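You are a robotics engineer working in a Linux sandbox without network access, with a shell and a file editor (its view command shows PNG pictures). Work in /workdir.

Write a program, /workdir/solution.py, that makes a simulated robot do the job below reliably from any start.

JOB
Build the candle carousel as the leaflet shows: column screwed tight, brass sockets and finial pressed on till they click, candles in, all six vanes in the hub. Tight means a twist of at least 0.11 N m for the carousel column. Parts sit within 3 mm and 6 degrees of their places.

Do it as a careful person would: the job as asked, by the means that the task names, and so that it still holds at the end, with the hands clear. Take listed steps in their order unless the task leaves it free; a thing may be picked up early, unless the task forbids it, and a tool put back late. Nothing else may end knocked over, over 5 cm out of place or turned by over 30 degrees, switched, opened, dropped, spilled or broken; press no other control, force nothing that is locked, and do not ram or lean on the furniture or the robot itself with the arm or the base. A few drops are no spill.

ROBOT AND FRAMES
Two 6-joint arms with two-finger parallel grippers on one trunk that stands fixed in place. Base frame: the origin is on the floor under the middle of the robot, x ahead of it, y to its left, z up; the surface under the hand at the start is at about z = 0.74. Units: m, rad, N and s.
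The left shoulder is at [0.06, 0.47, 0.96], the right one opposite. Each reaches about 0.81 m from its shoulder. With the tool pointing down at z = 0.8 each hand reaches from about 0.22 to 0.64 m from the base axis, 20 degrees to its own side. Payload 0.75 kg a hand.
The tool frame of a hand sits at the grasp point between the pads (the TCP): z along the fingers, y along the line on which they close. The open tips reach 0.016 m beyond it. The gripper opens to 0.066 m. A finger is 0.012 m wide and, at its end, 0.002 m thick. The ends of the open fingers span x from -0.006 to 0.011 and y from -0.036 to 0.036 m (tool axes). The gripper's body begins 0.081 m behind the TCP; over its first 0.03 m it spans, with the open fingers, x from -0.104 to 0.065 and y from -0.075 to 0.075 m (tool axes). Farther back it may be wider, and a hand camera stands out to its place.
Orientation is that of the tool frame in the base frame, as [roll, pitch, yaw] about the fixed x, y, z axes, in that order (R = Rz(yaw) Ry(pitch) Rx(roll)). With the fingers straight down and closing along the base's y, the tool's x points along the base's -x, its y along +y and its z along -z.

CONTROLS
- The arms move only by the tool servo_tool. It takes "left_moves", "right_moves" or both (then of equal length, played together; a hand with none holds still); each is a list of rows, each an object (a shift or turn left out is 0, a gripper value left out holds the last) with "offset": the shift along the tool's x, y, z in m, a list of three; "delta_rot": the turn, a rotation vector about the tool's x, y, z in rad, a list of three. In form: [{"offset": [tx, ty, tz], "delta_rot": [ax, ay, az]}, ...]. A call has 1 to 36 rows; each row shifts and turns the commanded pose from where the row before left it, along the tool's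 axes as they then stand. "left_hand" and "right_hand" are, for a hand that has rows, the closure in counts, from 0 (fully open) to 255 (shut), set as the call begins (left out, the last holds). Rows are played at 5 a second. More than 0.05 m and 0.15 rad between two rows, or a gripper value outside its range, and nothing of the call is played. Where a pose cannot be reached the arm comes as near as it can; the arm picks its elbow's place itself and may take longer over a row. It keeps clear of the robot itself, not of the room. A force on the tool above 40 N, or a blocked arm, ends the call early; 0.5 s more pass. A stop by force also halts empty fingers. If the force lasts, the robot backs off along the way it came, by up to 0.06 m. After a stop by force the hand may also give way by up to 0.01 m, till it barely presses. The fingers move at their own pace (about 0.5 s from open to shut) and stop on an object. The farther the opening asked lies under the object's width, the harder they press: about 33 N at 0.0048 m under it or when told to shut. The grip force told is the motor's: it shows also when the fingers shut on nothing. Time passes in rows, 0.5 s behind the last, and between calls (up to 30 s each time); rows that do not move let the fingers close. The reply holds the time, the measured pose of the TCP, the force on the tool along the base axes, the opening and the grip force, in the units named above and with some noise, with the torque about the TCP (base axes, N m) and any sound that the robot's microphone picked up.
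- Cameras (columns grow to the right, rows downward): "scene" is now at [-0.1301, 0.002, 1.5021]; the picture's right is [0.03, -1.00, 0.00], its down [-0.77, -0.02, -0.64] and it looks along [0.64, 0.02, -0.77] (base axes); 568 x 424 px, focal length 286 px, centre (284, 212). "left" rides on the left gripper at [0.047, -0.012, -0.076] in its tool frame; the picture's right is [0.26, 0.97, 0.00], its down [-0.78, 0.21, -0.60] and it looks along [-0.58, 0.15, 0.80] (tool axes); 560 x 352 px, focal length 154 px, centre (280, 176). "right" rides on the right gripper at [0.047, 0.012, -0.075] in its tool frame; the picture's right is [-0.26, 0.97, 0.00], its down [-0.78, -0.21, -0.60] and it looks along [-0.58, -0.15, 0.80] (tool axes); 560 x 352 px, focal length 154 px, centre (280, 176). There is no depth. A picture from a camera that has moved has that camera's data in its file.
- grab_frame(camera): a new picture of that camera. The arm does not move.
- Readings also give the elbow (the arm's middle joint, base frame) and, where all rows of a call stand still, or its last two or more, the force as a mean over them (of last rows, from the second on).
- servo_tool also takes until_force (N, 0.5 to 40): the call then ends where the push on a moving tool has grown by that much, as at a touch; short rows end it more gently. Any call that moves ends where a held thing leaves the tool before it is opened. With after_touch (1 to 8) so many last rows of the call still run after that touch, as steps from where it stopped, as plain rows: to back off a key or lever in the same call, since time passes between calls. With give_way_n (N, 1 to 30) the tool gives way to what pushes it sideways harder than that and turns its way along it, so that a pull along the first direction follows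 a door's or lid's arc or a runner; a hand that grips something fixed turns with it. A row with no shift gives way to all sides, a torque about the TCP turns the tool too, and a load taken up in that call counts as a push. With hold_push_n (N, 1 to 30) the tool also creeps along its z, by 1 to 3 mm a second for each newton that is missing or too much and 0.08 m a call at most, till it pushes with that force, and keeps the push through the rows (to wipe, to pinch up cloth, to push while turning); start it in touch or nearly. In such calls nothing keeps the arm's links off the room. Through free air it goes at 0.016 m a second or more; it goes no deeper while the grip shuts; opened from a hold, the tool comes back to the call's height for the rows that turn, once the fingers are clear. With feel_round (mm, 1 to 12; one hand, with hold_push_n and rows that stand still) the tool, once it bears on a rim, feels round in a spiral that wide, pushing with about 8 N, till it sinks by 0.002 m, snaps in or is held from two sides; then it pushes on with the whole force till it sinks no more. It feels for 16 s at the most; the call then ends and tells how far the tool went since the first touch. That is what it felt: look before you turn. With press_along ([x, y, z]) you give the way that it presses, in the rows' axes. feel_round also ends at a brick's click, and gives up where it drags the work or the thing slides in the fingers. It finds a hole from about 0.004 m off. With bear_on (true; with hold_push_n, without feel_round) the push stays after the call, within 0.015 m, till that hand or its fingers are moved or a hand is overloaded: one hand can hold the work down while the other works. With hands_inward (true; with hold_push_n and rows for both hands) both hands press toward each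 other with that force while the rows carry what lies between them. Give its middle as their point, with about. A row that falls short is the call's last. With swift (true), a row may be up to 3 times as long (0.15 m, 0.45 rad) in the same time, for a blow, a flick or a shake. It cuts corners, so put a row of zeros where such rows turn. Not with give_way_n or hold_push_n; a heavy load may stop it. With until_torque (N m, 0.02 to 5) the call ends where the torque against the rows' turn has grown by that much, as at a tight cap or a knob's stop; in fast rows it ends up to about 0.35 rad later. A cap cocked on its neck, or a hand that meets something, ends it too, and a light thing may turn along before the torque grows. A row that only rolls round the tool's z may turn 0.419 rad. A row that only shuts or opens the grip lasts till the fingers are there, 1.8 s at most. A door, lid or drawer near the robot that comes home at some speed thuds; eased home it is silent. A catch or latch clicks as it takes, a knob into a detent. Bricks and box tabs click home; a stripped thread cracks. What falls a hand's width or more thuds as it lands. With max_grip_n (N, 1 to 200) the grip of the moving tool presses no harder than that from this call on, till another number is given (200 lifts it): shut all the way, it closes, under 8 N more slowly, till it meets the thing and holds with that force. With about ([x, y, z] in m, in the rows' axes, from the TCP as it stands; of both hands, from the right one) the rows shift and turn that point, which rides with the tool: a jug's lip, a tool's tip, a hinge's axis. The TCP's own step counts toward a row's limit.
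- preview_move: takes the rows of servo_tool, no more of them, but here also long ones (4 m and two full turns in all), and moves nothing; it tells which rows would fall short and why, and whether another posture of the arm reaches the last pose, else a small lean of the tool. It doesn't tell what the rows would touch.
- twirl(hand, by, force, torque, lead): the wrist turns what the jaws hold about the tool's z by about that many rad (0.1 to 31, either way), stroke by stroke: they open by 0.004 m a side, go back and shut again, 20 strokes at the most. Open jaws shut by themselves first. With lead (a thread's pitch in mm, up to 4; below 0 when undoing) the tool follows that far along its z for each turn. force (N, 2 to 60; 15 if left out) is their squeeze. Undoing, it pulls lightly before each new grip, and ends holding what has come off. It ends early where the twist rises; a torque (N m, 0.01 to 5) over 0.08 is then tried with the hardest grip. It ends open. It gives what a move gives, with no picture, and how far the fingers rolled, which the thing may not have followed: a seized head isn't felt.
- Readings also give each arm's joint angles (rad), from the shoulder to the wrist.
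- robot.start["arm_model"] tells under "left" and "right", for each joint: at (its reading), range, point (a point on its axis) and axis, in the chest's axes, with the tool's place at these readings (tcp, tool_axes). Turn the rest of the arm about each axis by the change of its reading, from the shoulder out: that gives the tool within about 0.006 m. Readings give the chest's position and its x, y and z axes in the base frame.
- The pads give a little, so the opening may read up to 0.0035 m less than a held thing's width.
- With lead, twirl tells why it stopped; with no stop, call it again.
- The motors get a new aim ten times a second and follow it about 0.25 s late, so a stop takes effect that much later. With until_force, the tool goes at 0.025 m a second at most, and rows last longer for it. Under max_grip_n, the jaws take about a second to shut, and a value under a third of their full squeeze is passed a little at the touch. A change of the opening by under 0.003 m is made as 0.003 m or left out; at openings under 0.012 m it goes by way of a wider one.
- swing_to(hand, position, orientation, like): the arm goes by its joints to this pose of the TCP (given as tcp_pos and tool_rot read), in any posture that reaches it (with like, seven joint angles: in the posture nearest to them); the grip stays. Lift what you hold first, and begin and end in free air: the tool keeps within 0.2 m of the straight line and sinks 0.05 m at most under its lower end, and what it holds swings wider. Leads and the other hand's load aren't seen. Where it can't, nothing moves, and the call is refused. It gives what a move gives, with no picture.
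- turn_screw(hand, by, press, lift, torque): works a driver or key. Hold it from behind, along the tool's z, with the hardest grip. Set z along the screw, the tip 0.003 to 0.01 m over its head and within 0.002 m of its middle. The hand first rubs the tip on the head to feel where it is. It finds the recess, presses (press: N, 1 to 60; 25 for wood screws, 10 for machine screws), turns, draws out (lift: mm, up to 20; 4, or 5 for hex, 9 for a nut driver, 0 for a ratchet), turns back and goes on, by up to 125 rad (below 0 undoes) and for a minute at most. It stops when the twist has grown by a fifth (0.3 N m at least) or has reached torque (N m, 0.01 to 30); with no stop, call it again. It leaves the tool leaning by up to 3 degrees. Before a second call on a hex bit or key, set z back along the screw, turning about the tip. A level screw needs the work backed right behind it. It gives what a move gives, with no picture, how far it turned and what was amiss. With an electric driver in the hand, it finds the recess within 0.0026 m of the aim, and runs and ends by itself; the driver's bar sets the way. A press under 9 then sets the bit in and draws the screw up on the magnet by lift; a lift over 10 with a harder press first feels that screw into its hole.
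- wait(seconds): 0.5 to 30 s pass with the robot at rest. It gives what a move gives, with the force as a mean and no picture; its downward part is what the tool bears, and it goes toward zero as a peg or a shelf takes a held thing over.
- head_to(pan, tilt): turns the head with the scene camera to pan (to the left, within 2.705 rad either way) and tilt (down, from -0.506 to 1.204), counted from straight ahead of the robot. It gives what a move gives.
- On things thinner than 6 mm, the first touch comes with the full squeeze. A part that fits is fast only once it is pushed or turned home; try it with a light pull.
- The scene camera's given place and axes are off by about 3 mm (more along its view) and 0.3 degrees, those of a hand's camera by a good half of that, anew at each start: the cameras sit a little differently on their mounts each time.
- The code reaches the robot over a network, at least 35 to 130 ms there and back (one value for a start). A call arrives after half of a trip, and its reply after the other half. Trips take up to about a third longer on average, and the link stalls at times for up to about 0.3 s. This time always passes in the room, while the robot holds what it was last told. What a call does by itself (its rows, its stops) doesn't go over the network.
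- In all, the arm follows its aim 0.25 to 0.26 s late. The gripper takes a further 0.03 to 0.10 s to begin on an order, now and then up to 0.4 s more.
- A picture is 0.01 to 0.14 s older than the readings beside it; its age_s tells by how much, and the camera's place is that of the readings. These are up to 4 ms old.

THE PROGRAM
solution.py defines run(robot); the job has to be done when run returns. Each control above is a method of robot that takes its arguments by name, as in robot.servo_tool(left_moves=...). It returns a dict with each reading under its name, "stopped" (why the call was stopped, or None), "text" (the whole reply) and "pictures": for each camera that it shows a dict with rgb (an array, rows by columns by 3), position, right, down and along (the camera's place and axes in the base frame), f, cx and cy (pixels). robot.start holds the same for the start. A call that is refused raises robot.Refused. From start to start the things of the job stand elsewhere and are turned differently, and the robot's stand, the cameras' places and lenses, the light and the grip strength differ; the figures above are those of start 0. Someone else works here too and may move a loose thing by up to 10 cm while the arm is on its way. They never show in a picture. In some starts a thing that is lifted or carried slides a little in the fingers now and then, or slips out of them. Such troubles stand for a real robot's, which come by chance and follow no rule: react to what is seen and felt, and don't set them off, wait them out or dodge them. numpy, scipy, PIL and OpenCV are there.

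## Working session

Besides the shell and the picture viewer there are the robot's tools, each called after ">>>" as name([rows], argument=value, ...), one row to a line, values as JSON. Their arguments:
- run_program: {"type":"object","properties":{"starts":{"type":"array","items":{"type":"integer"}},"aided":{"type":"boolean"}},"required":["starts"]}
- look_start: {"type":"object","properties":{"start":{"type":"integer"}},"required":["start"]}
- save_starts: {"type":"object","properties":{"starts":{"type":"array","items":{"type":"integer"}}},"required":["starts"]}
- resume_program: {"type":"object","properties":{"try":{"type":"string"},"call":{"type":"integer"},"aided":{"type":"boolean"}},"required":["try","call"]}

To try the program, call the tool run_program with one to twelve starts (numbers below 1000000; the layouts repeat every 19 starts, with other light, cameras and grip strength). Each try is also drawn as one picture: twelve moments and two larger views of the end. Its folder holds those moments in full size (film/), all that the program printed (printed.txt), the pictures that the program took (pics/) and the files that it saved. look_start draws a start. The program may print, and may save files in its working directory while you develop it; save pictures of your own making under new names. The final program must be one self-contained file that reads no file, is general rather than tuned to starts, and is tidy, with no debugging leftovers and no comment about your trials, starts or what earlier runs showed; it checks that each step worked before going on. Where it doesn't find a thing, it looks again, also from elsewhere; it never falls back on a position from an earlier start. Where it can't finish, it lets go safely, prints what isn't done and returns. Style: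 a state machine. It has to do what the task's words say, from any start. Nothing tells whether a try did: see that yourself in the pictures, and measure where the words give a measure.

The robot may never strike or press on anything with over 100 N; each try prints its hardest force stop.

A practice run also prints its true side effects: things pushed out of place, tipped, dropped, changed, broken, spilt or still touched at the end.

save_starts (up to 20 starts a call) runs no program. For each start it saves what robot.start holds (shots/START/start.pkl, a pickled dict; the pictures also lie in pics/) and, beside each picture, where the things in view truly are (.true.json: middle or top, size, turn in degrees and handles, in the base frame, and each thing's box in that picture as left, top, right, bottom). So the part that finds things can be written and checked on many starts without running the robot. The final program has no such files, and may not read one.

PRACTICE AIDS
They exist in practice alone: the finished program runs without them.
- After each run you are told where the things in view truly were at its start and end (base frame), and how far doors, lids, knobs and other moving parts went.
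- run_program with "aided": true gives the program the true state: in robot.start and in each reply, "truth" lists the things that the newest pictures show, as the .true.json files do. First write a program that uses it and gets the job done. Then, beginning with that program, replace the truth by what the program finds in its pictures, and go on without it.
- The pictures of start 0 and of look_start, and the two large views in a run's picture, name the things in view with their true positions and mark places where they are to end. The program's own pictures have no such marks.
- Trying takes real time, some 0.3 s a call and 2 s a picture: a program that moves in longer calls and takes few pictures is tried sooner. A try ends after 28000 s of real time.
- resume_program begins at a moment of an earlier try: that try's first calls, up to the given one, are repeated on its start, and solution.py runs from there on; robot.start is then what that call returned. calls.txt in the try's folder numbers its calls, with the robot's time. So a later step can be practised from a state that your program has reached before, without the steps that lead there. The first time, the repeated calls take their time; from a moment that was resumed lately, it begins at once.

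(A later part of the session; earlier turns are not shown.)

View /workdir/v/m0.png

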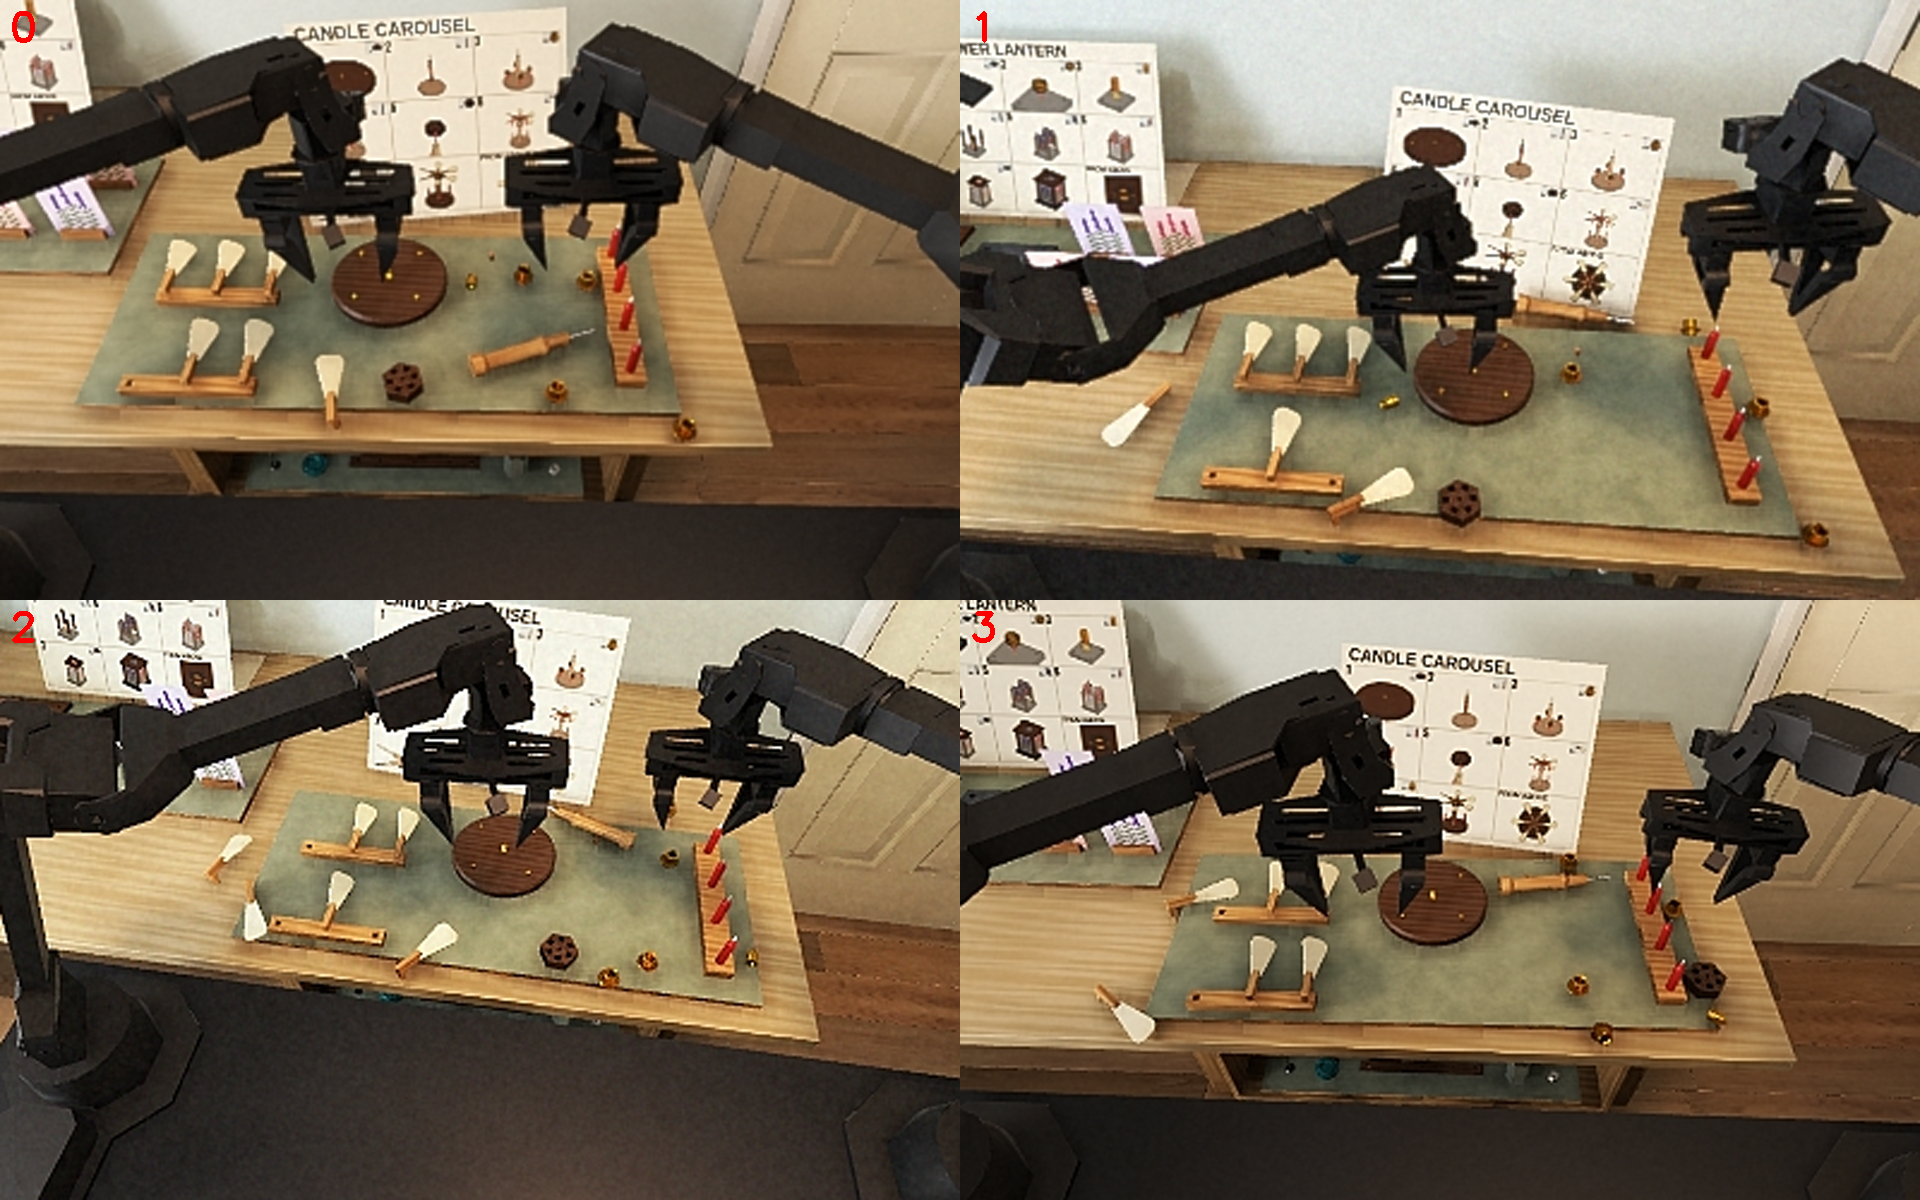

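View /workdir/v/m1.png

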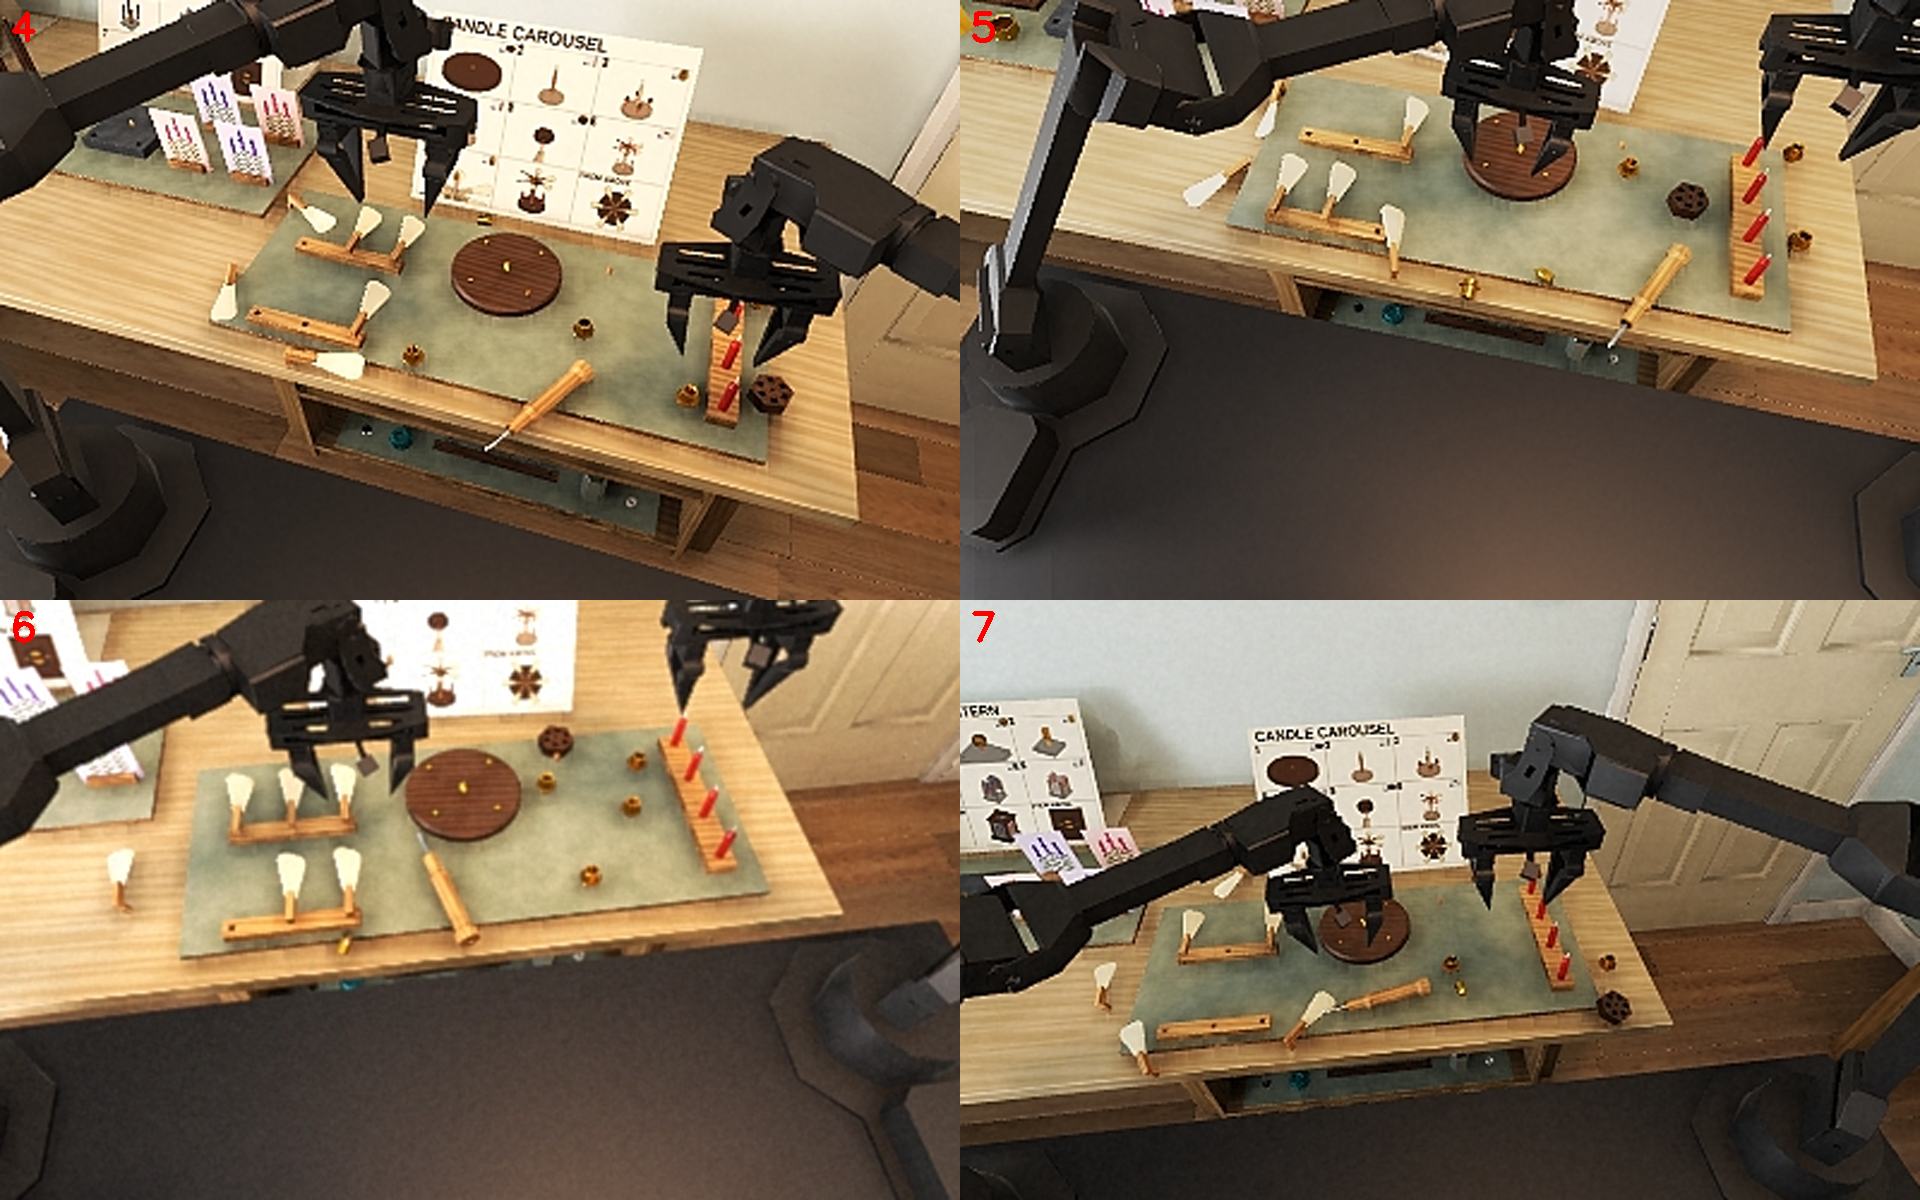

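View /workdir/v/m2.png

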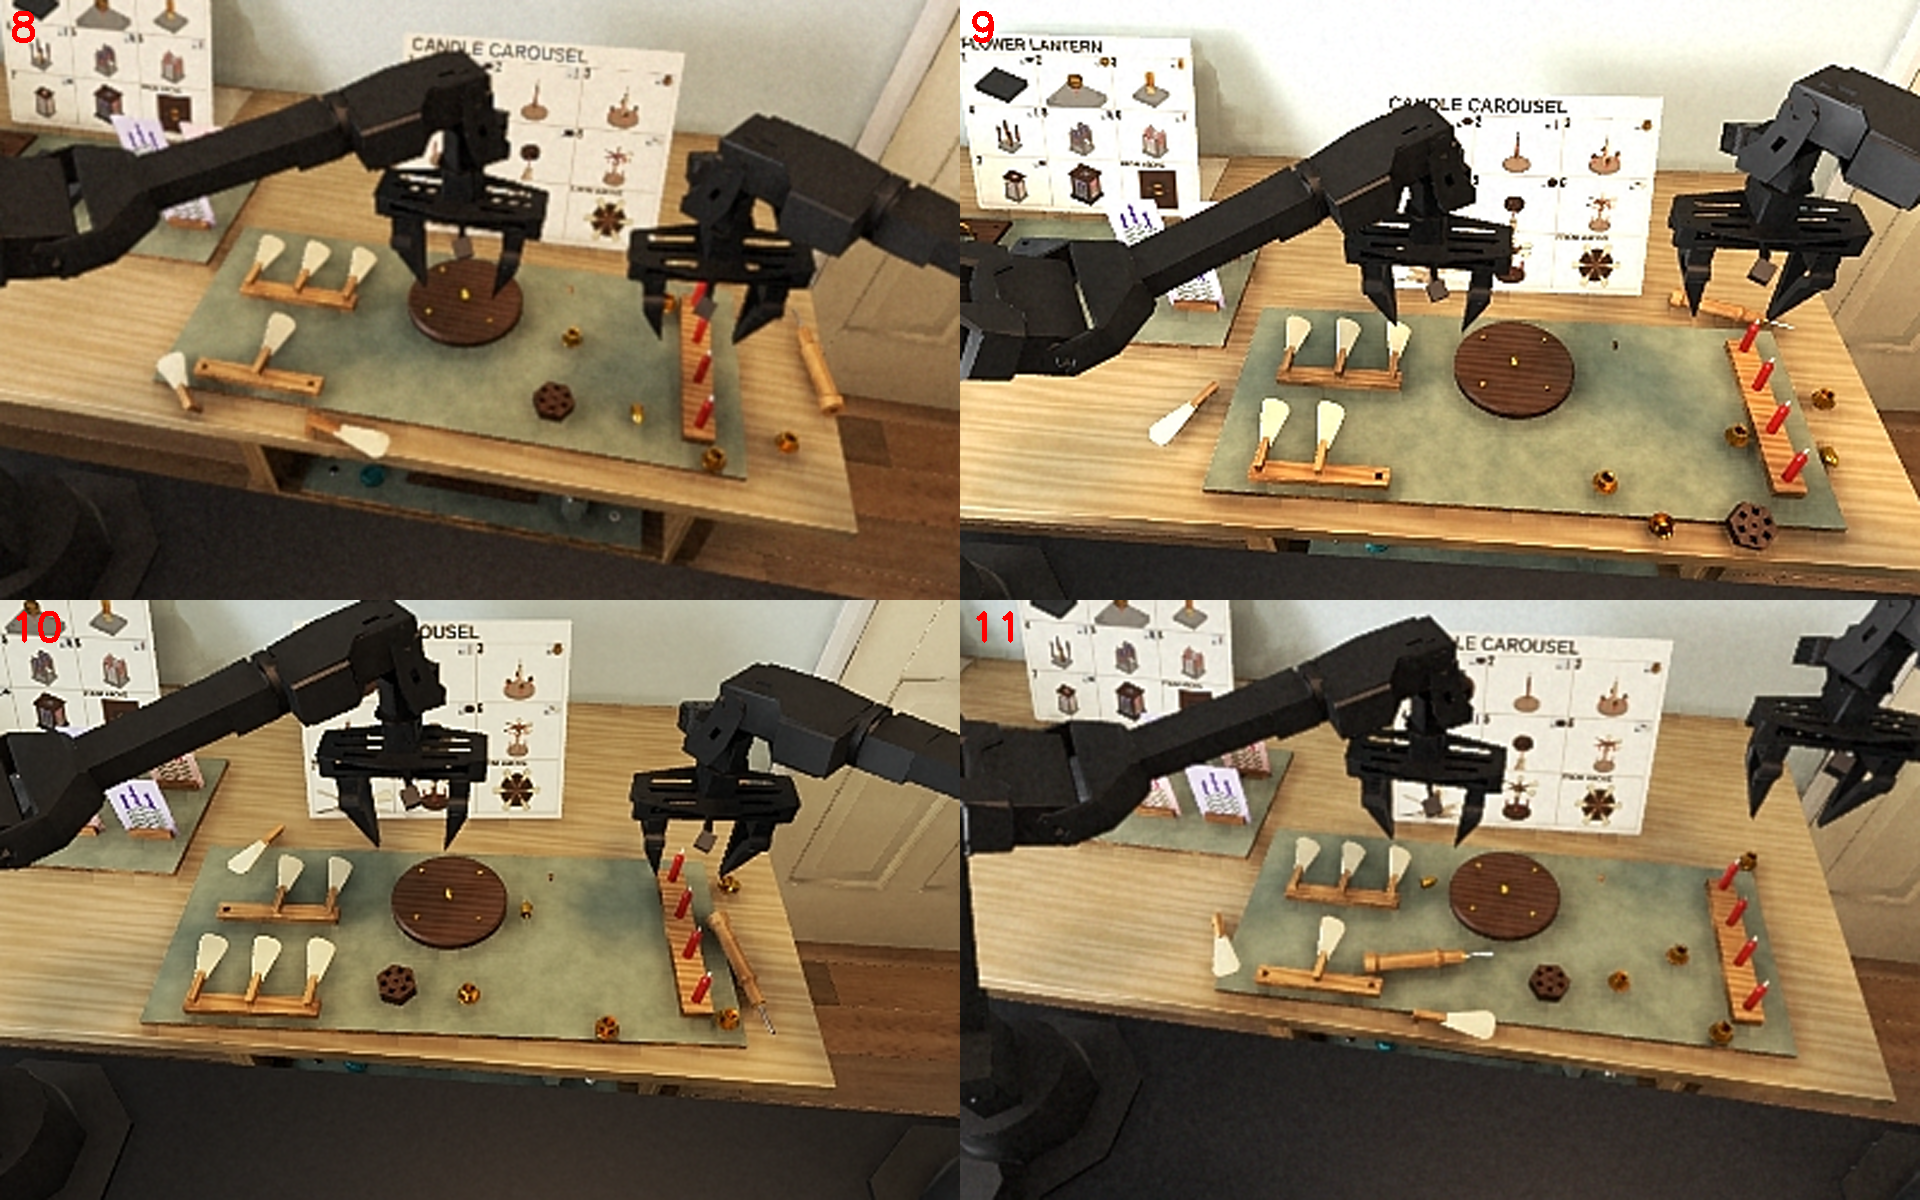

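View /workdir/v/m3.png

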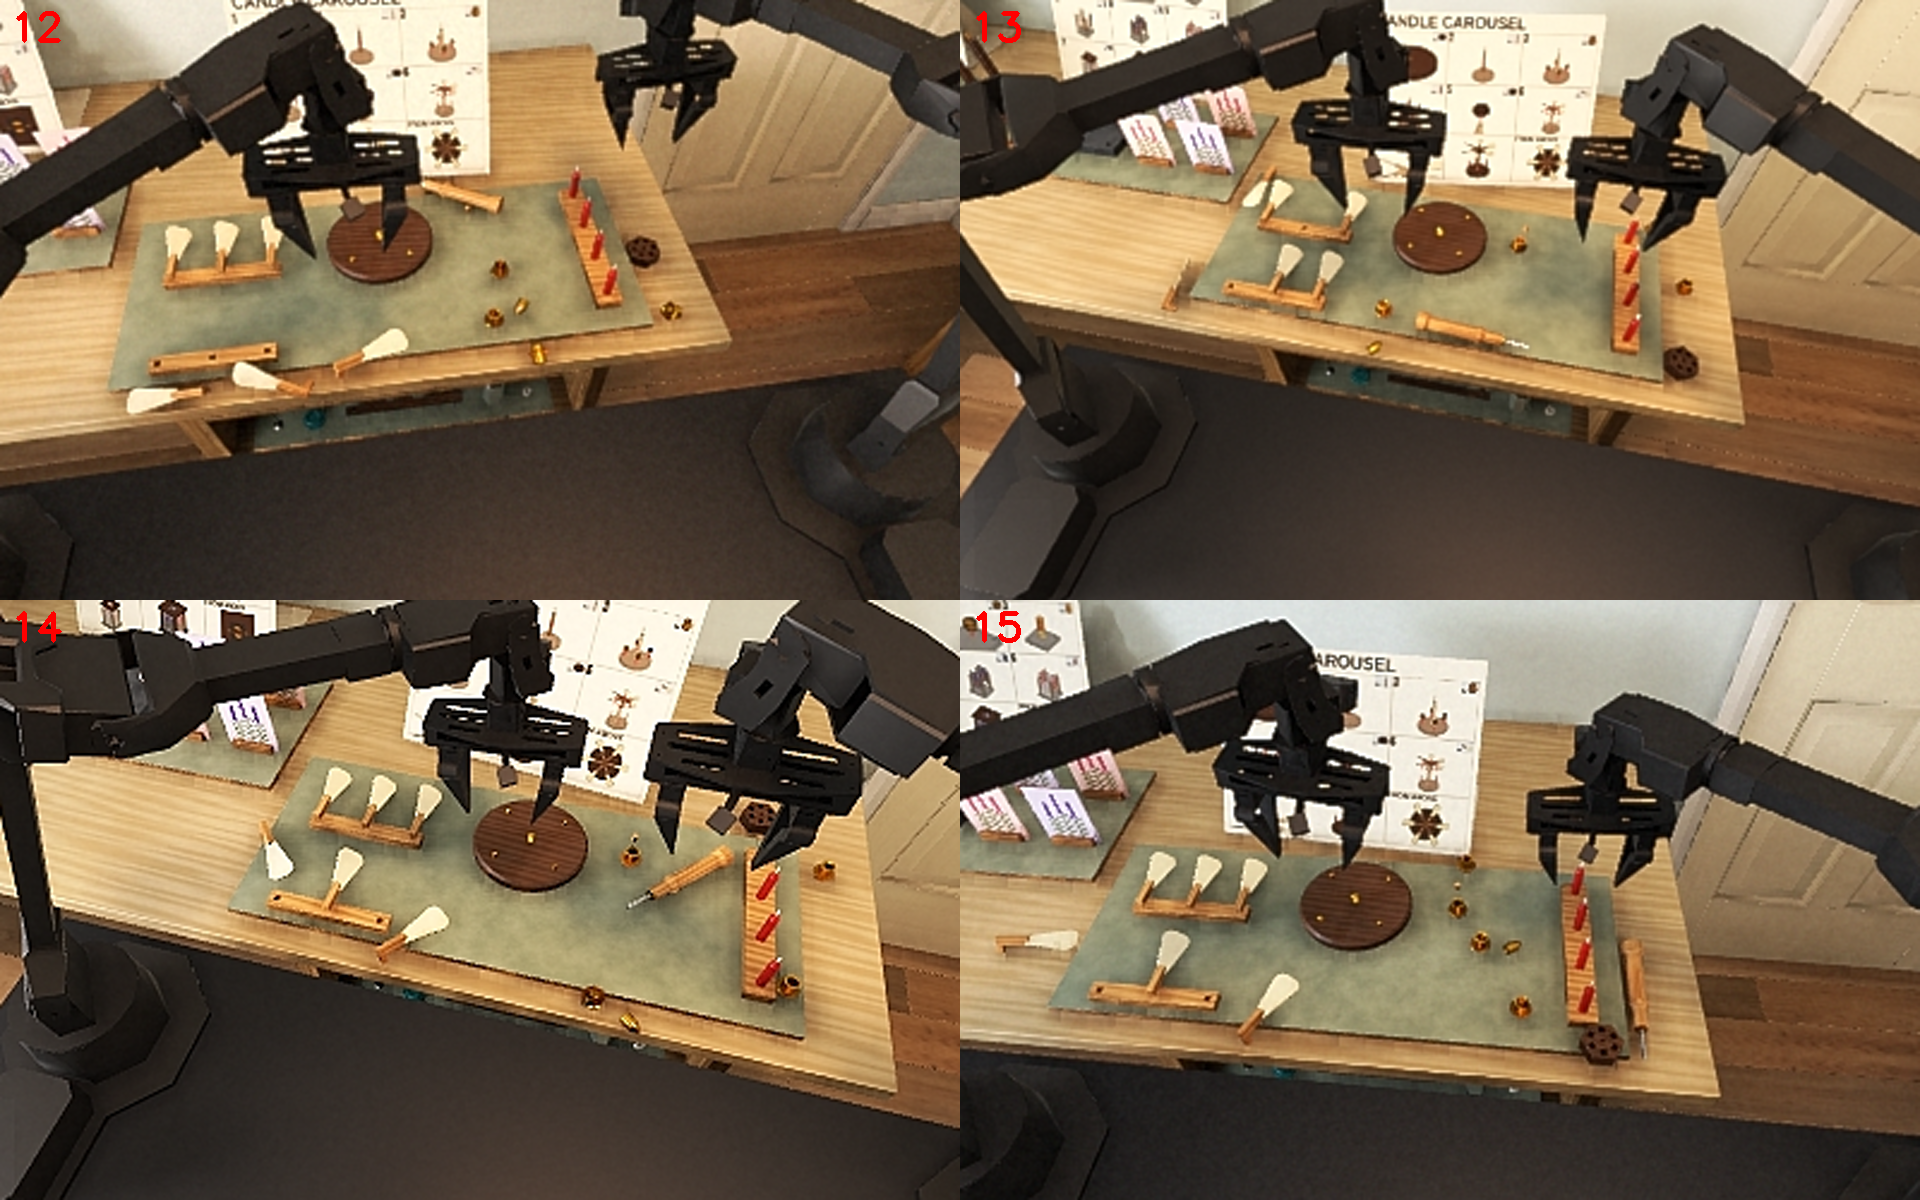

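View /workdir/v/m4.png

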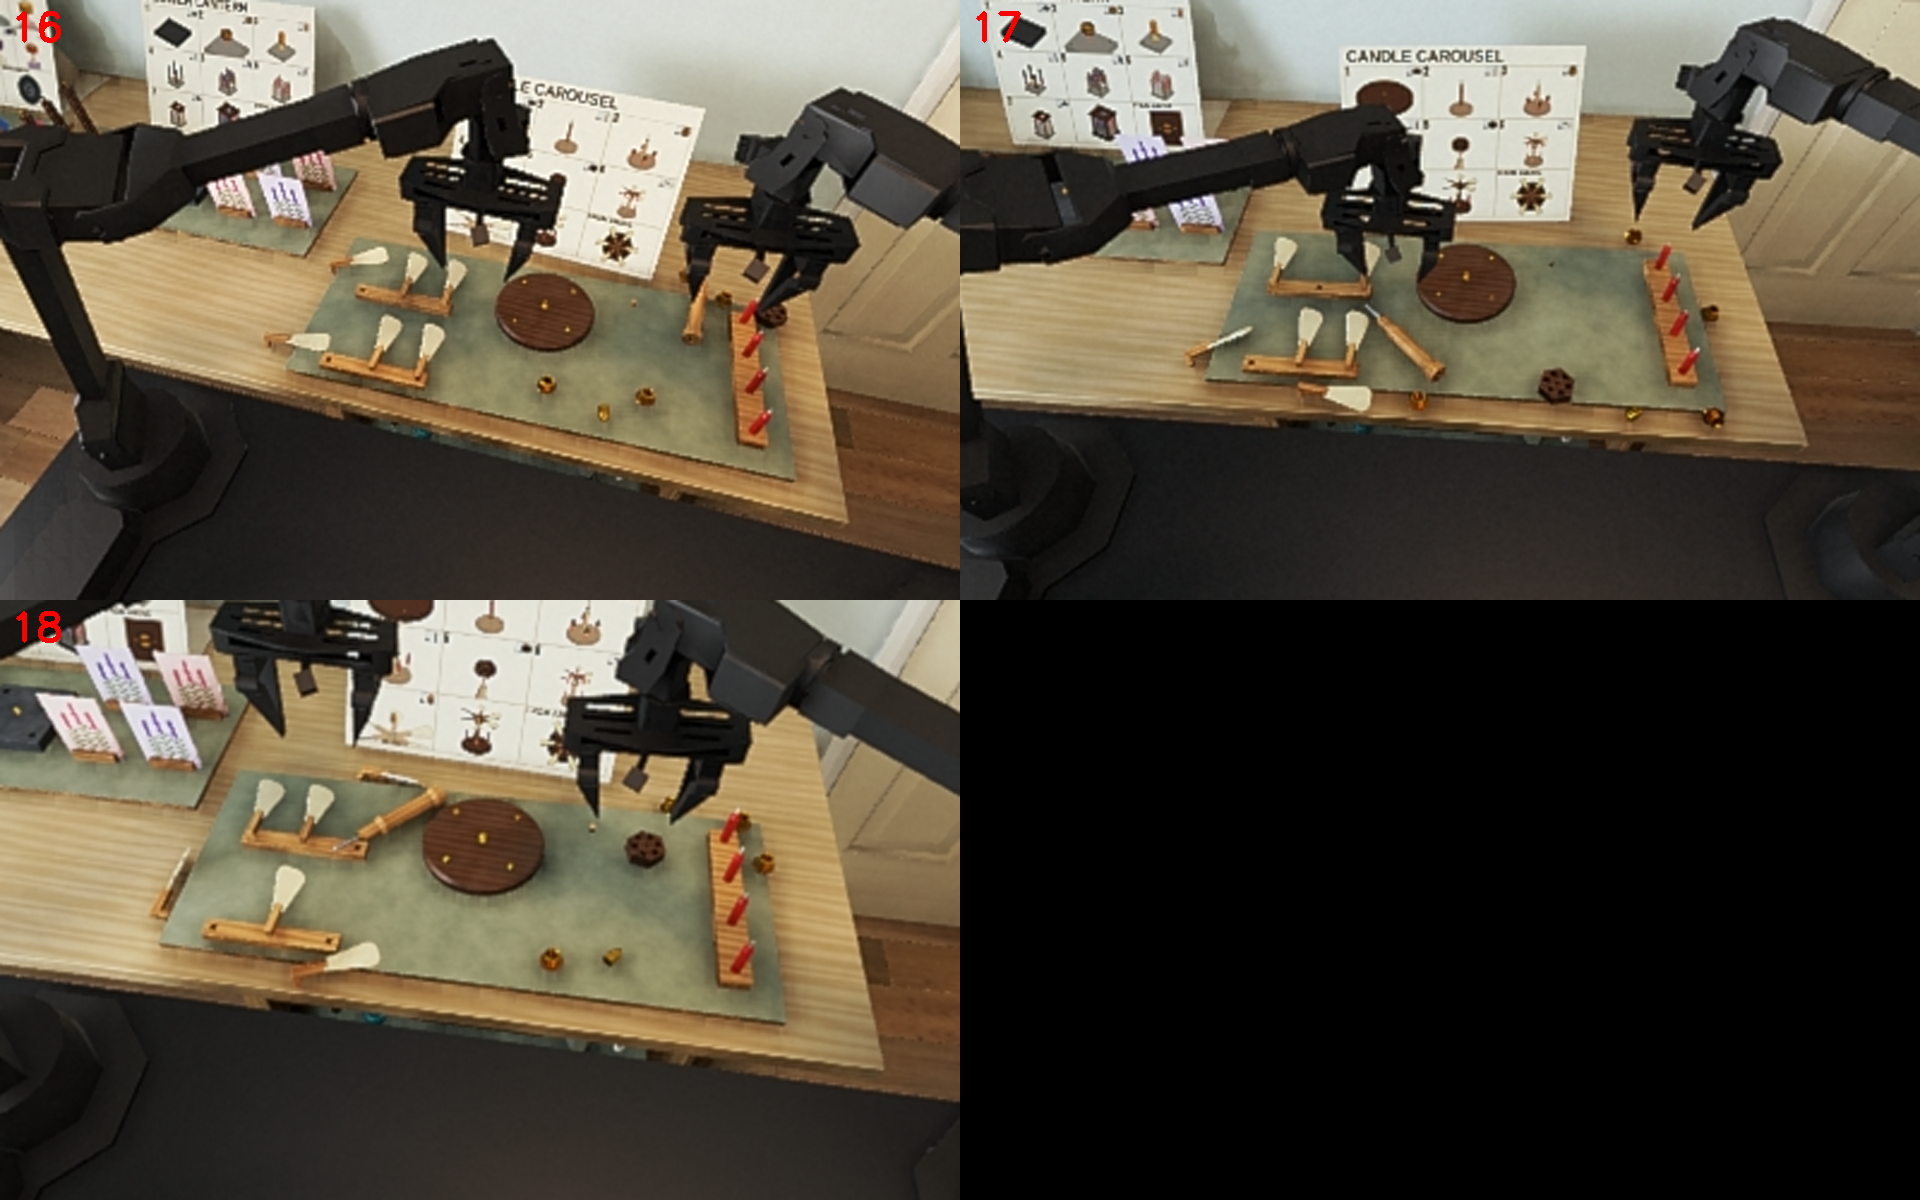

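```bash
cd /workdir && cat > solution.py <<'E'
import numpy as np, time, os, pickle, json
from scipy.spatial.transform import Rotation as Rot
def R_of(rpy): return Rot.from_euler('xyz', rpy).as_matrix()
def down(yaw=0.0): return Rot.from_euler('z', yaw).as_matrix() @ np.diag([-1.,1,-1])
def rows_to(p0,R0,p1,R1,step=0.03,astep=0.12):
    rv=Rot.from_matrix(R0.T@R1).as_rotvec()
    n=int(max(1,np.ceil(np.linalg.norm(p1-p0)/step),np.ceil(np.linalg.norm(rv)/astep)))
    rows=[];R=R0.copy()
    for i in range(n):
        rows.append({'offset':(R.T@(p1-p0)/n).tolist(),'delta_rot':(rv/n).tolist()})
        R=R@Rot.from_rotvec(rv/n).as_matrix()
    return rows
def run(robot):
    print(os.getcwd(), [a for a in dir(robot) if not a.startswith('_')])
    print(json.dumps(robot.start.get('truth'))[:3000])
    s=robot.start
    cmd={h:(np.array(s[h+'_tcp_pos']),R_of(s[h+'_tool_rot'])) for h in ('left','right')}
    def go(h,p,R,**k):
        t=time.time()
        r=robot.servo_tool(**{h+'_moves':rows_to(*cmd[h],np.array(p),R)},**k)
        cmd[h]=(np.array(p),R)
        print('GO',h,p,'err',np.round(np.array(r[h+'_tcp_pos'])-p,4),np.round(np.degrees(Rot.from_matrix(R_of(r[h+'_tool_rot'])@R.T).as_rotvec()),2),list(r['pictures']),'real',round(time.time()-t,2))
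        return r
    r=go('right',[0.3,-0.4,1.0],down())
    print(r['text']); print(list(r))
    t=time.time(); r=robot.grab_frame(camera='scene'); print(r['text'],time.time()-t)
    Rf=Rot.from_euler('y',-0.5).as_matrix()@down()
    for p in ([0.55,0.10,0.98],[0.66,0.16,0.98],[0.66,0.04,0.98],[0.66,-0.06,0.98],[0.64,-0.06,0.90],[0.64,0.04,0.90],[0.64,0.16,0.90]):
        r=go('left',p,Rf)
        r=robot.grab_frame(camera='left')
    r=go('left',[0.5,0.16,0.95],down())
    for p in ([0.553,0.13,0.84],[0.371,0.096,0.82],[0.365,0.188,0.82],[0.41,0.375,0.83],[0.41,0.45,0.83]):
        r=go('left',p,down()); r=robot.grab_frame(camera='left')
    r=go('left',[0.3,0.4,1.0],down())
    for p in ([0.43,-0.077,0.88],[0.359,-0.102,0.81],[0.43,-0.077,0.82],[0.56,0.0,0.81],[0.6,-0.04,0.81]):
        r=go('right',p,down()); r=robot.grab_frame(camera='right')
    r=robot.wait(seconds=1); print(r['text'])
E
```

```text
(no output)
```

>>> run_program(starts=[0], aided=true)

```text
start 0: the program ran to its end; ended at 34 s after 39 calls; force stops 0; side effects: none; picture: runs/003_start0/film.png
truly, at the start (base frame, m): carousel foot middle [0.553, 0.13, 0.766], turned -90.0 degrees; chime candle middle [0.393, -0.2, 0.79], turned -90.0 degrees; chime candle middle [0.463, -0.2, 0.79], turned -90.0 degrees; chime candle middle [0.533, -0.2, 0.79], turned -90.0 degrees; chime candle middle [0.603, -0.2, 0.79], turned -90.0 degrees; fan hub middle [0.371, 0.096, 0.761], turned -13.0 degrees; fan vane middle [0.365, 0.188, 0.753], turned 10.0 degrees; fan vane middle [0.413, 0.375, 0.764], turned 0.0 degrees; fan vane middle [0.413, 0.3, 0.764], turned 0.0 degrees; fan vane middle [0.568, 0.45, 0.764], turned 0.0 degrees; fan vane middle [0.568, 0.375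, 0.764], turned 0.0 degrees; fan vane middle [0.568, 0.3, 0.764], turned 0.0 degrees; carousel column middle [0.429, -0.077, 0.765], turned -164.0 degrees; candle socket middle [0.359, -0.102, 0.763], turned -11.0 degrees; candle socket middle [0.314, -0.26, 0.753], turned -86.0 degrees; candle socket middle [0.564, -0.067, 0.763], turned 2.0 degrees
truly, at the end (base frame, m): carousel foot middle [0.553, 0.13, 0.766], turned -90.0 degrees; chime candle middle [0.393, -0.2, 0.79], turned -90.0 degrees; chime candle middle [0.463, -0.2, 0.79], turned -90.0 degrees; chime candle middle [0.533, -0.2, 0.79], turned -90.0 degrees; chime candle middle [0.603, -0.2, 0.79], turned -90.0 degrees; fan hub middle [0.371, 0.096, 0.761], turned -13.0 degrees; fan vane middle [0.365, 0.188, 0.753], turned 10.0 degrees; fan vane middle [0.413, 0.375, 0.764], turned 0.0 degrees; fan vane middle [0.413, 0.3, 0.764], turned 0.0 degrees; fan vane middle [0.568, 0.45, 0.764], turned 0.0 degrees; fan vane middle [0.568, 0.375, 0.764], turned 0.0 degrees; fan vane middle [0.568, 0.3, 0.764], turned 0.0 degrees; carousel column middle [0.429, -0.077, 0.765], turned -164.0 degrees; candle socket middle [0.359, -0.102, 0.763], turned -11.0 degrees; candle socket middle [0.314, -0.26, 0.753], turned -86.0 degrees; candle socket middle [0.564, -0.067, 0.763], turned 2.0 degrees
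004  0.0026] [-0.18  0.63 -0.01] [] real 1.19
GO left [0.66, 0.16, 0.98] err [-0.0315 -0.0162  0.0056] [-0.78 -0.46 -0.11] [] real 0.78
GO left [0.66, 0.04, 0.98] err [-0.0314  0.1048  0.0028] [-0.63 -0.17 -0.14] [] real 0.46
GO left [0.66, -0.06, 0.98] err [-0.0334  0.2031 -0.0005] [-0.33  0.34 -0.21] [] real 0.45
GO left [0.64, -0.06, 0.9] err [-0.0372  0.2063 -0.0294] [ 1.32  2.86 -0.05] [] real 0.78
GO left [0.64, 0.04, 0.9] err [-0.0347  0.2004 -0.023 ] [ 0.44  2.06 -0.09] [] real 0.78
GO left [0.64, 0.16, 0.9] err [-0.0351  0.1992 -0.0208] [-0.28  2.06 -0.17] [] real 0.81
GO left [0.5, 0.16, 0.95] err [-0.0283  0.2013 -0.013 ] [-0.49  0.8   0.21] [] real 0.93
GO left [0.553, 0.13, 0.84] err [-0.0346  0.2035  0.0008] [-0.61  0.4  -0.32] [] real 1.03
GO left [0.371, 0.096, 0.82] err [-0.0339  0.2005 -0.0072] [ 0.03  1.03 -0.21] [] real 1.08
GO left [0.365, 0.188, 0.82] err [-0.0341  0.1985 -0.0062] [-0.49  1.03 -0.26] [] real 0.75
GO left [0.41, 0.375, 0.83] err [-0.0318  0.1969 -0.0024] [-1.18 -0.28 -0.21] [] real 1.04
GO left [0.41, 0.45, 0.83] err [-0.0324  0.1946 -0.0062] [-1.29 -0.28 -0.21] [] real 0.65
GO left [0.3, 0.4, 1.0] err [-0.0311  0.2023 -0.0146] [-2.21  0.69 -0.08] [] real 0.98
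GO right [0.43, -0.077, 0.88] err [ 0.0002 -0.0033  0.0034] [0.21 0.   0.09] [] real 1.78
GO right [0.359, -0.102, 0.81] err [ 0.0019 -0.0026 -0.0086] [-1.12  0.92 -0.02] [] real 0.78
GO right [0.43, -0.077, 0.82] err [-0.0017 -0.0011  0.0045] [ 0.21 -0.17 -0.09] [] real 0.69
GO right [0.56, 0.0, 0.81] err [-0.0745 -0.0414  0.009 ] [ 0.49 -0.4   0.04] [] real 0.82
GO right [0.6, -0.04, 0.81] err [-0.0751 -0.0436  0.0095] [ 0.49 -0.4  -0.2 ] [] real 0.56
t: 34.1
left_tcp_pos: [0.2681, 0.6022, 0.9864]
left_tool_rot: [-3.103, -0.012, 3.14]
left_ft_force: [0.8, 0.4, -3.2]
left_mean force: [1.37, 0.3, -3.23]
left_wrist_torque: [0.08, -0.14, 0.0]
left_gripper_width: 0.0659
left_grip_force: 0.1
left_joint angles: [-0.586, -0.318, 0.0, 2.15, 0.024, 1.34, -0.595]
left_elbow: [0.0288, 0.4501, 1.2639]
right_tcp_pos: [0.5254, -0.0831, 0.8227]
right_tool_rot: [3.13, 0.01, 3.14]
right_ft_force: [-5.2, -3.6, 0.9]
right_mean force: [-5.22, -4.3, 0.86]
right_wrist_torque: [0.03, -0.13, -0.01]
right_gripper_width: 0.0659
right_grip_force: 0.1
right_joint angles: [0.693, 1.229, 0.0, 0.281, 0.002, 1.616, 0.695]
right_elbow: [0.293, -0.277, 1.0041]
chest position: [0.0002, -0.0001, 0.9602]
chest axes: [[1.0, 0.0, 0.0], [0.0, 1.0, 0.0], [0.0, 0.0, 1.0]]
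head pan, tilt: [0.024, 0.873]
```

```bash
cd /workdir && ls runs/003_start0 runs/003_start0/pics runs/003_start0/film; head -c 7000 runs/003_start0/printed.txt | cut -c1-900; cat runs/003_start0/calls.txt | cut -c1-250
```

```text
runs/003_start0:
calls.txt
film
film.png
pics
printed.txt
solution.py

runs/003_start0/film:
00_0s.png
01_3s.png
02_3s.png
03_8s.png
04_14s.png
05_14s.png
06_19s.png
07_19s.png
08_24s.png
09_30s.png
10_30s.png
11_34s.png

runs/003_start0/pics:
000_left.json
000_left.png
000_right.json
000_right.png
000_scene.json
000_scene.png
002_scene.json
002_scene.png
004_left.json
004_left.png
006_left.json
006_left.png
008_left.json
008_left.png
011_left.json
011_left.png
013_left.json
013_left.png
015_left.json
015_left.png
017_left.json
017_left.png
021_left.json
021_left.png
023_left.json
023_left.png
026_left.json
026_left.png
028_left.json
028_left.png
030_left.json
030_left.png
034_right.json
034_right.png
036_right.json
036_right.png
039_right.json
039_right.png
041_right.json
041_right.png
043_right.json
043_right.png
/workdir/runs/003_start0 ['Refused', 'start']
[{"name": "carousel foot", "centre": [0.553, 0.13, 0.766], "size": [0.17, 0.17, 0.03], "yaw": -90.0, "tilt": 0, "foot_top_z": [0.751, 0.781]}, {"name": "chime candle", "centre": [0.393, -0.2, 0.79], "size": [0.013, 0.013, 0.079], "yaw": -90.0, "tilt": 0, "foot_top_z": [0.751, 0.83]}, {"name": "chime candle", "centre": [0.463, -0.2, 0.79], "size": [0.013, 0.013, 0.079], "yaw": -90.0, "tilt": 0, "foot_top_z": [0.751, 0.83]}, {"name": "chime candle", "centre": [0.533, -0.2, 0.79], "size": [0.013, 0.013, 0.079], "yaw": -90.0, "tilt": 0, "foot_top_z": [0.751, 0.83]}, {"name": "chime candle", "centre": [0.603, -0.2, 0.79], "size": [0.013, 0.013, 0.079], "yaw": -90.0, "tilt": 0, "foot_top_z":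 [0.751, 0.83]}, {"name": "fan hub", "centre": [0.371, 0.096, 0.761], "size": [0.048, 0.055, 0.02], "yaw": -13.0, "tilt": 0, "foot_top_z": [0.751, 0.771]}, {"name": "fan vane", "centre": [0.365, 0.188, 0.75
GO right [0.3, -0.4, 1.0] err [ 0.0027  0.003  -0.0024] [ 0.44  0.57 -0.03] [] real 1.53
t: 2.8
left_tcp_pos: [0.329, 0.131, 1.0249]
left_tool_rot: [3.133, -0.009, 3.141]
left_ft_force: [-1.3, 0.2, -1.2]
left_wrist_torque: [-0.09, -0.16, 0.04]
left_gripper_width: 0.0659
left_grip_force: 0.0
left_joint angles: [0.899, 0.262, 0.0, 1.34, 0.002, 1.552, 0.897]
left_elbow: [0.1438, 0.3639, 1.234]
right_tcp_pos: [0.3027, -0.397, 0.9976]
right_tool_rot: [3.134, -0.01, -3.142]
right_ft_force: [3.4, 1.7, 1.1]
right_wrist_torque: [-0.08, 0.11, 0.0]
right_gripper_width: 0.0659
right_grip_force: 0.1
right_joint angles: [0.284, -0.319, 0.0, 2.112, 0.01, 1.358, 0.281]
right_elbow: [0.024, -0.4811, 1.2641]
right joints allow a turn about the tool's z of: [2.793, -3.316]
chest position: [0.0002, -0.0001, 0.9602]
chest axes: [[1.0, 0.0, 0.0], [0.0, 1.0, 0.0], [0.0, 0.0, 1.0]]
head pan, tilt: [0.024, 0.873]
['stopped', 'text', 't', 'left_tcp_pos', 'left_tool_rot', 'left_ft_force', 'left_wrist_torque', 'left_gripper_width', 'left_grip_force', 'left_joint angles', 'left_elbow', 'right_tcp_pos', 'right_tool_rot', 'right_ft_force', 'right_wrist_torque', 'right_gripper_width', 'right_grip_force', 'right_joint angles', 'right_elbow', "right joints allow a turn about the tool's z of", 'chest position', 'chest axes', 'head pan, tilt', 'truth', 'pictures']
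taken 0.4603300094604492
GO left [0.55, 0.1, 0.98] err [-0.0044 -0.0004  0.0026] [-0.18  0.63 -0.01] [] real 1.19
GO left [0.66, 0.16, 0.98] err [-0.0315 -0.0162  0.0056] [-0.78 -0.46 -0.11] [] real 0.78
GO left [0.66, 0.04, 0.98] err [-0.0314  0.1048  0.0028] [-0.63 -0.17 -0.14] [] real 0.46
GO left [0.66, -0.06, 0.98] err [-0.0334  0.2031 -0.0005] [-0.33  0.34 -0.21] [] real 0.45
GO left [0.64, -0.06, 0.9] err [-0.0372  0.2063 -0.0294] [ 1.32  2.86 -0.05] [] real 0.78
GO left [0.64, 0.04, 0.9] err [-0.0347  0.2004 -0.023 ] [ 0.44  2.06 -0.09] [] real 0.78
GO left [0.64, 0.16, 0.9] err [-0.0351  0.1992 -0.0208] [-0.28  2.06 -0.17] [] real 0.81
GO left [0.5, 0.16, 0.95] err [-0.0283  0.2013 -0.013 ] [-0.49  0.8   0.21] [] real 0.93
GO left [0.553, 0.13, 0.84] err [-0.0346  0.2035  0.0008] [-0.61  0.4  -0.32] [] real 1.03
GO left [0.371, 0.096, 0.82] err [-0.0339  0.2005 -0.0072] [ 0.03  1.03 -0.21] [] real 1.08
GO left [0.365, 0.188, 0.82] err [-0.0341  0.1985 -0.0062] [-0.49  1.03 -0.26] [] real 0.75
GO left [0.41, 0.375, 0.83] err [-0.0318  0.1969 -0.0024] [-1.18 -0.28 -0.21] [] real 1.04
GO left [0.41, 0.45, 0.83] err [-0.0324  0.1946 -0.0062] [-1.29 -0.28 -0.21] [] real 0.65
GO left [0.3, 0.4, 1.0] err [-0.0311  0.2023 -0.0146] [-2.21  0.69 -0.08] [] real 0.98
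GO right [0.43, -0.077, 0.88] err [ 0.0002 -0.0033  0.0034] [0.21 0.   0.09] [] real 1.78
GO right [0.359, -0.102, 0.81] err [ 0.0019 -0.0026 -0.0086] [-1.12  0.92 -0.02] [] real 0.78
GO right [0.43, -0.077, 0.82] err [-0.0017 -0.0011  0.0045] [ 0.21 -0.17 -0.09] [] real 0.69
GO right [0.56, 0.0, 0.81] err [-0.0745 -0.0414  0.009 ] [ 0.49 -0.4   0.04] [] real 0.82
GO right [0.6, -0.04, 0.81] err [-0.0751 -0.0436  0.0095] [ 0.49 -0.4  -0.2 ] [] real 0.56
t: 34.1
left_tcp_pos: [0.2681, 0.6022, 0.9864]
left_tool_rot: [-3.103, -0.012, 3.14]
left_ft_force: [0.8, 0.4, -3.2]
left_mean force: [1.37, 0.3, -3.23]
left_wrist_torque: [0.08, -0.14, 0.0]
left_gripper_width: 0.0659
left_grip_force: 0.1
left_joint angles: [-0.586, -0.318, 0.0, 2.15, 0.024, 1.34, -0.595]
left_elbow: [0.0288, 0.4501, 1.2639]
right_tcp_pos: [0.5254, -0.0831, 0.8227]
right_tool_rot: [3.13, 0.01, 3.14]
right_ft_force: [-5.2, -3.6, 0.9]
right_mean force: [-5.22, -4.3, 0.86]
right_wrist_torque: [0.03, -0.13, -0.01]
right_gripper_width: 0.0659
right_grip_force: 0.1
right_joint angles: [0.693, 1.229, 0.0, 0.281, 0.002, 1.616, 0.695]
right_elbow: [0.293, -0.277, 1.0041]
chest position: [0.0002, -0.0001, 0.9602]
chest axes: [[1.0, 0.0, 0.0], [0.0, 1.0, 0.0], [0.0, 0.0, 1.0]]
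head pan, tilt: [0.024, 0.873]
1 2.8 s servo_tool
2 2.8 s grab_frame
3 5.0 s servo_tool
4 5.0 s grab_frame
5 6.4 s servo_tool
6 6.5 s grab_frame
7 7.2 s servo_tool
8 7.3 s grab_frame
9 8.1 s servo_tool
10 8.1 s grab_frame
11 9.5 s servo_tool
12 9.6 s grab_frame
13 10.9 s servo_tool
14 11.0 s grab_frame
15 12.3 s servo_tool
16 12.4 s grab_frame
17 14.0 s servo_tool
18 15.5 s servo_tool
19 15.6 s grab_frame
20 17.6 s servo_tool
21 17.6 s grab_frame
22 19.0 s servo_tool
23 19.0 s grab_frame
24 21.0 s servo_tool
25 21.1 s grab_frame
26 22.2 s servo_tool
27 22.3 s grab_frame
28 24.3 s servo_tool
29 27.4 s servo_tool
30 27.5 s grab_frame
31 28.8 s servo_tool
32 28.9 s grab_frame
33 30.1 s servo_tool
34 30.1 s grab_frame
35 31.5 s servo_tool
36 31.6 s grab_frame
37 32.5 s servo_tool
38 32.6 s grab_frame
39 34.1 s wait
```

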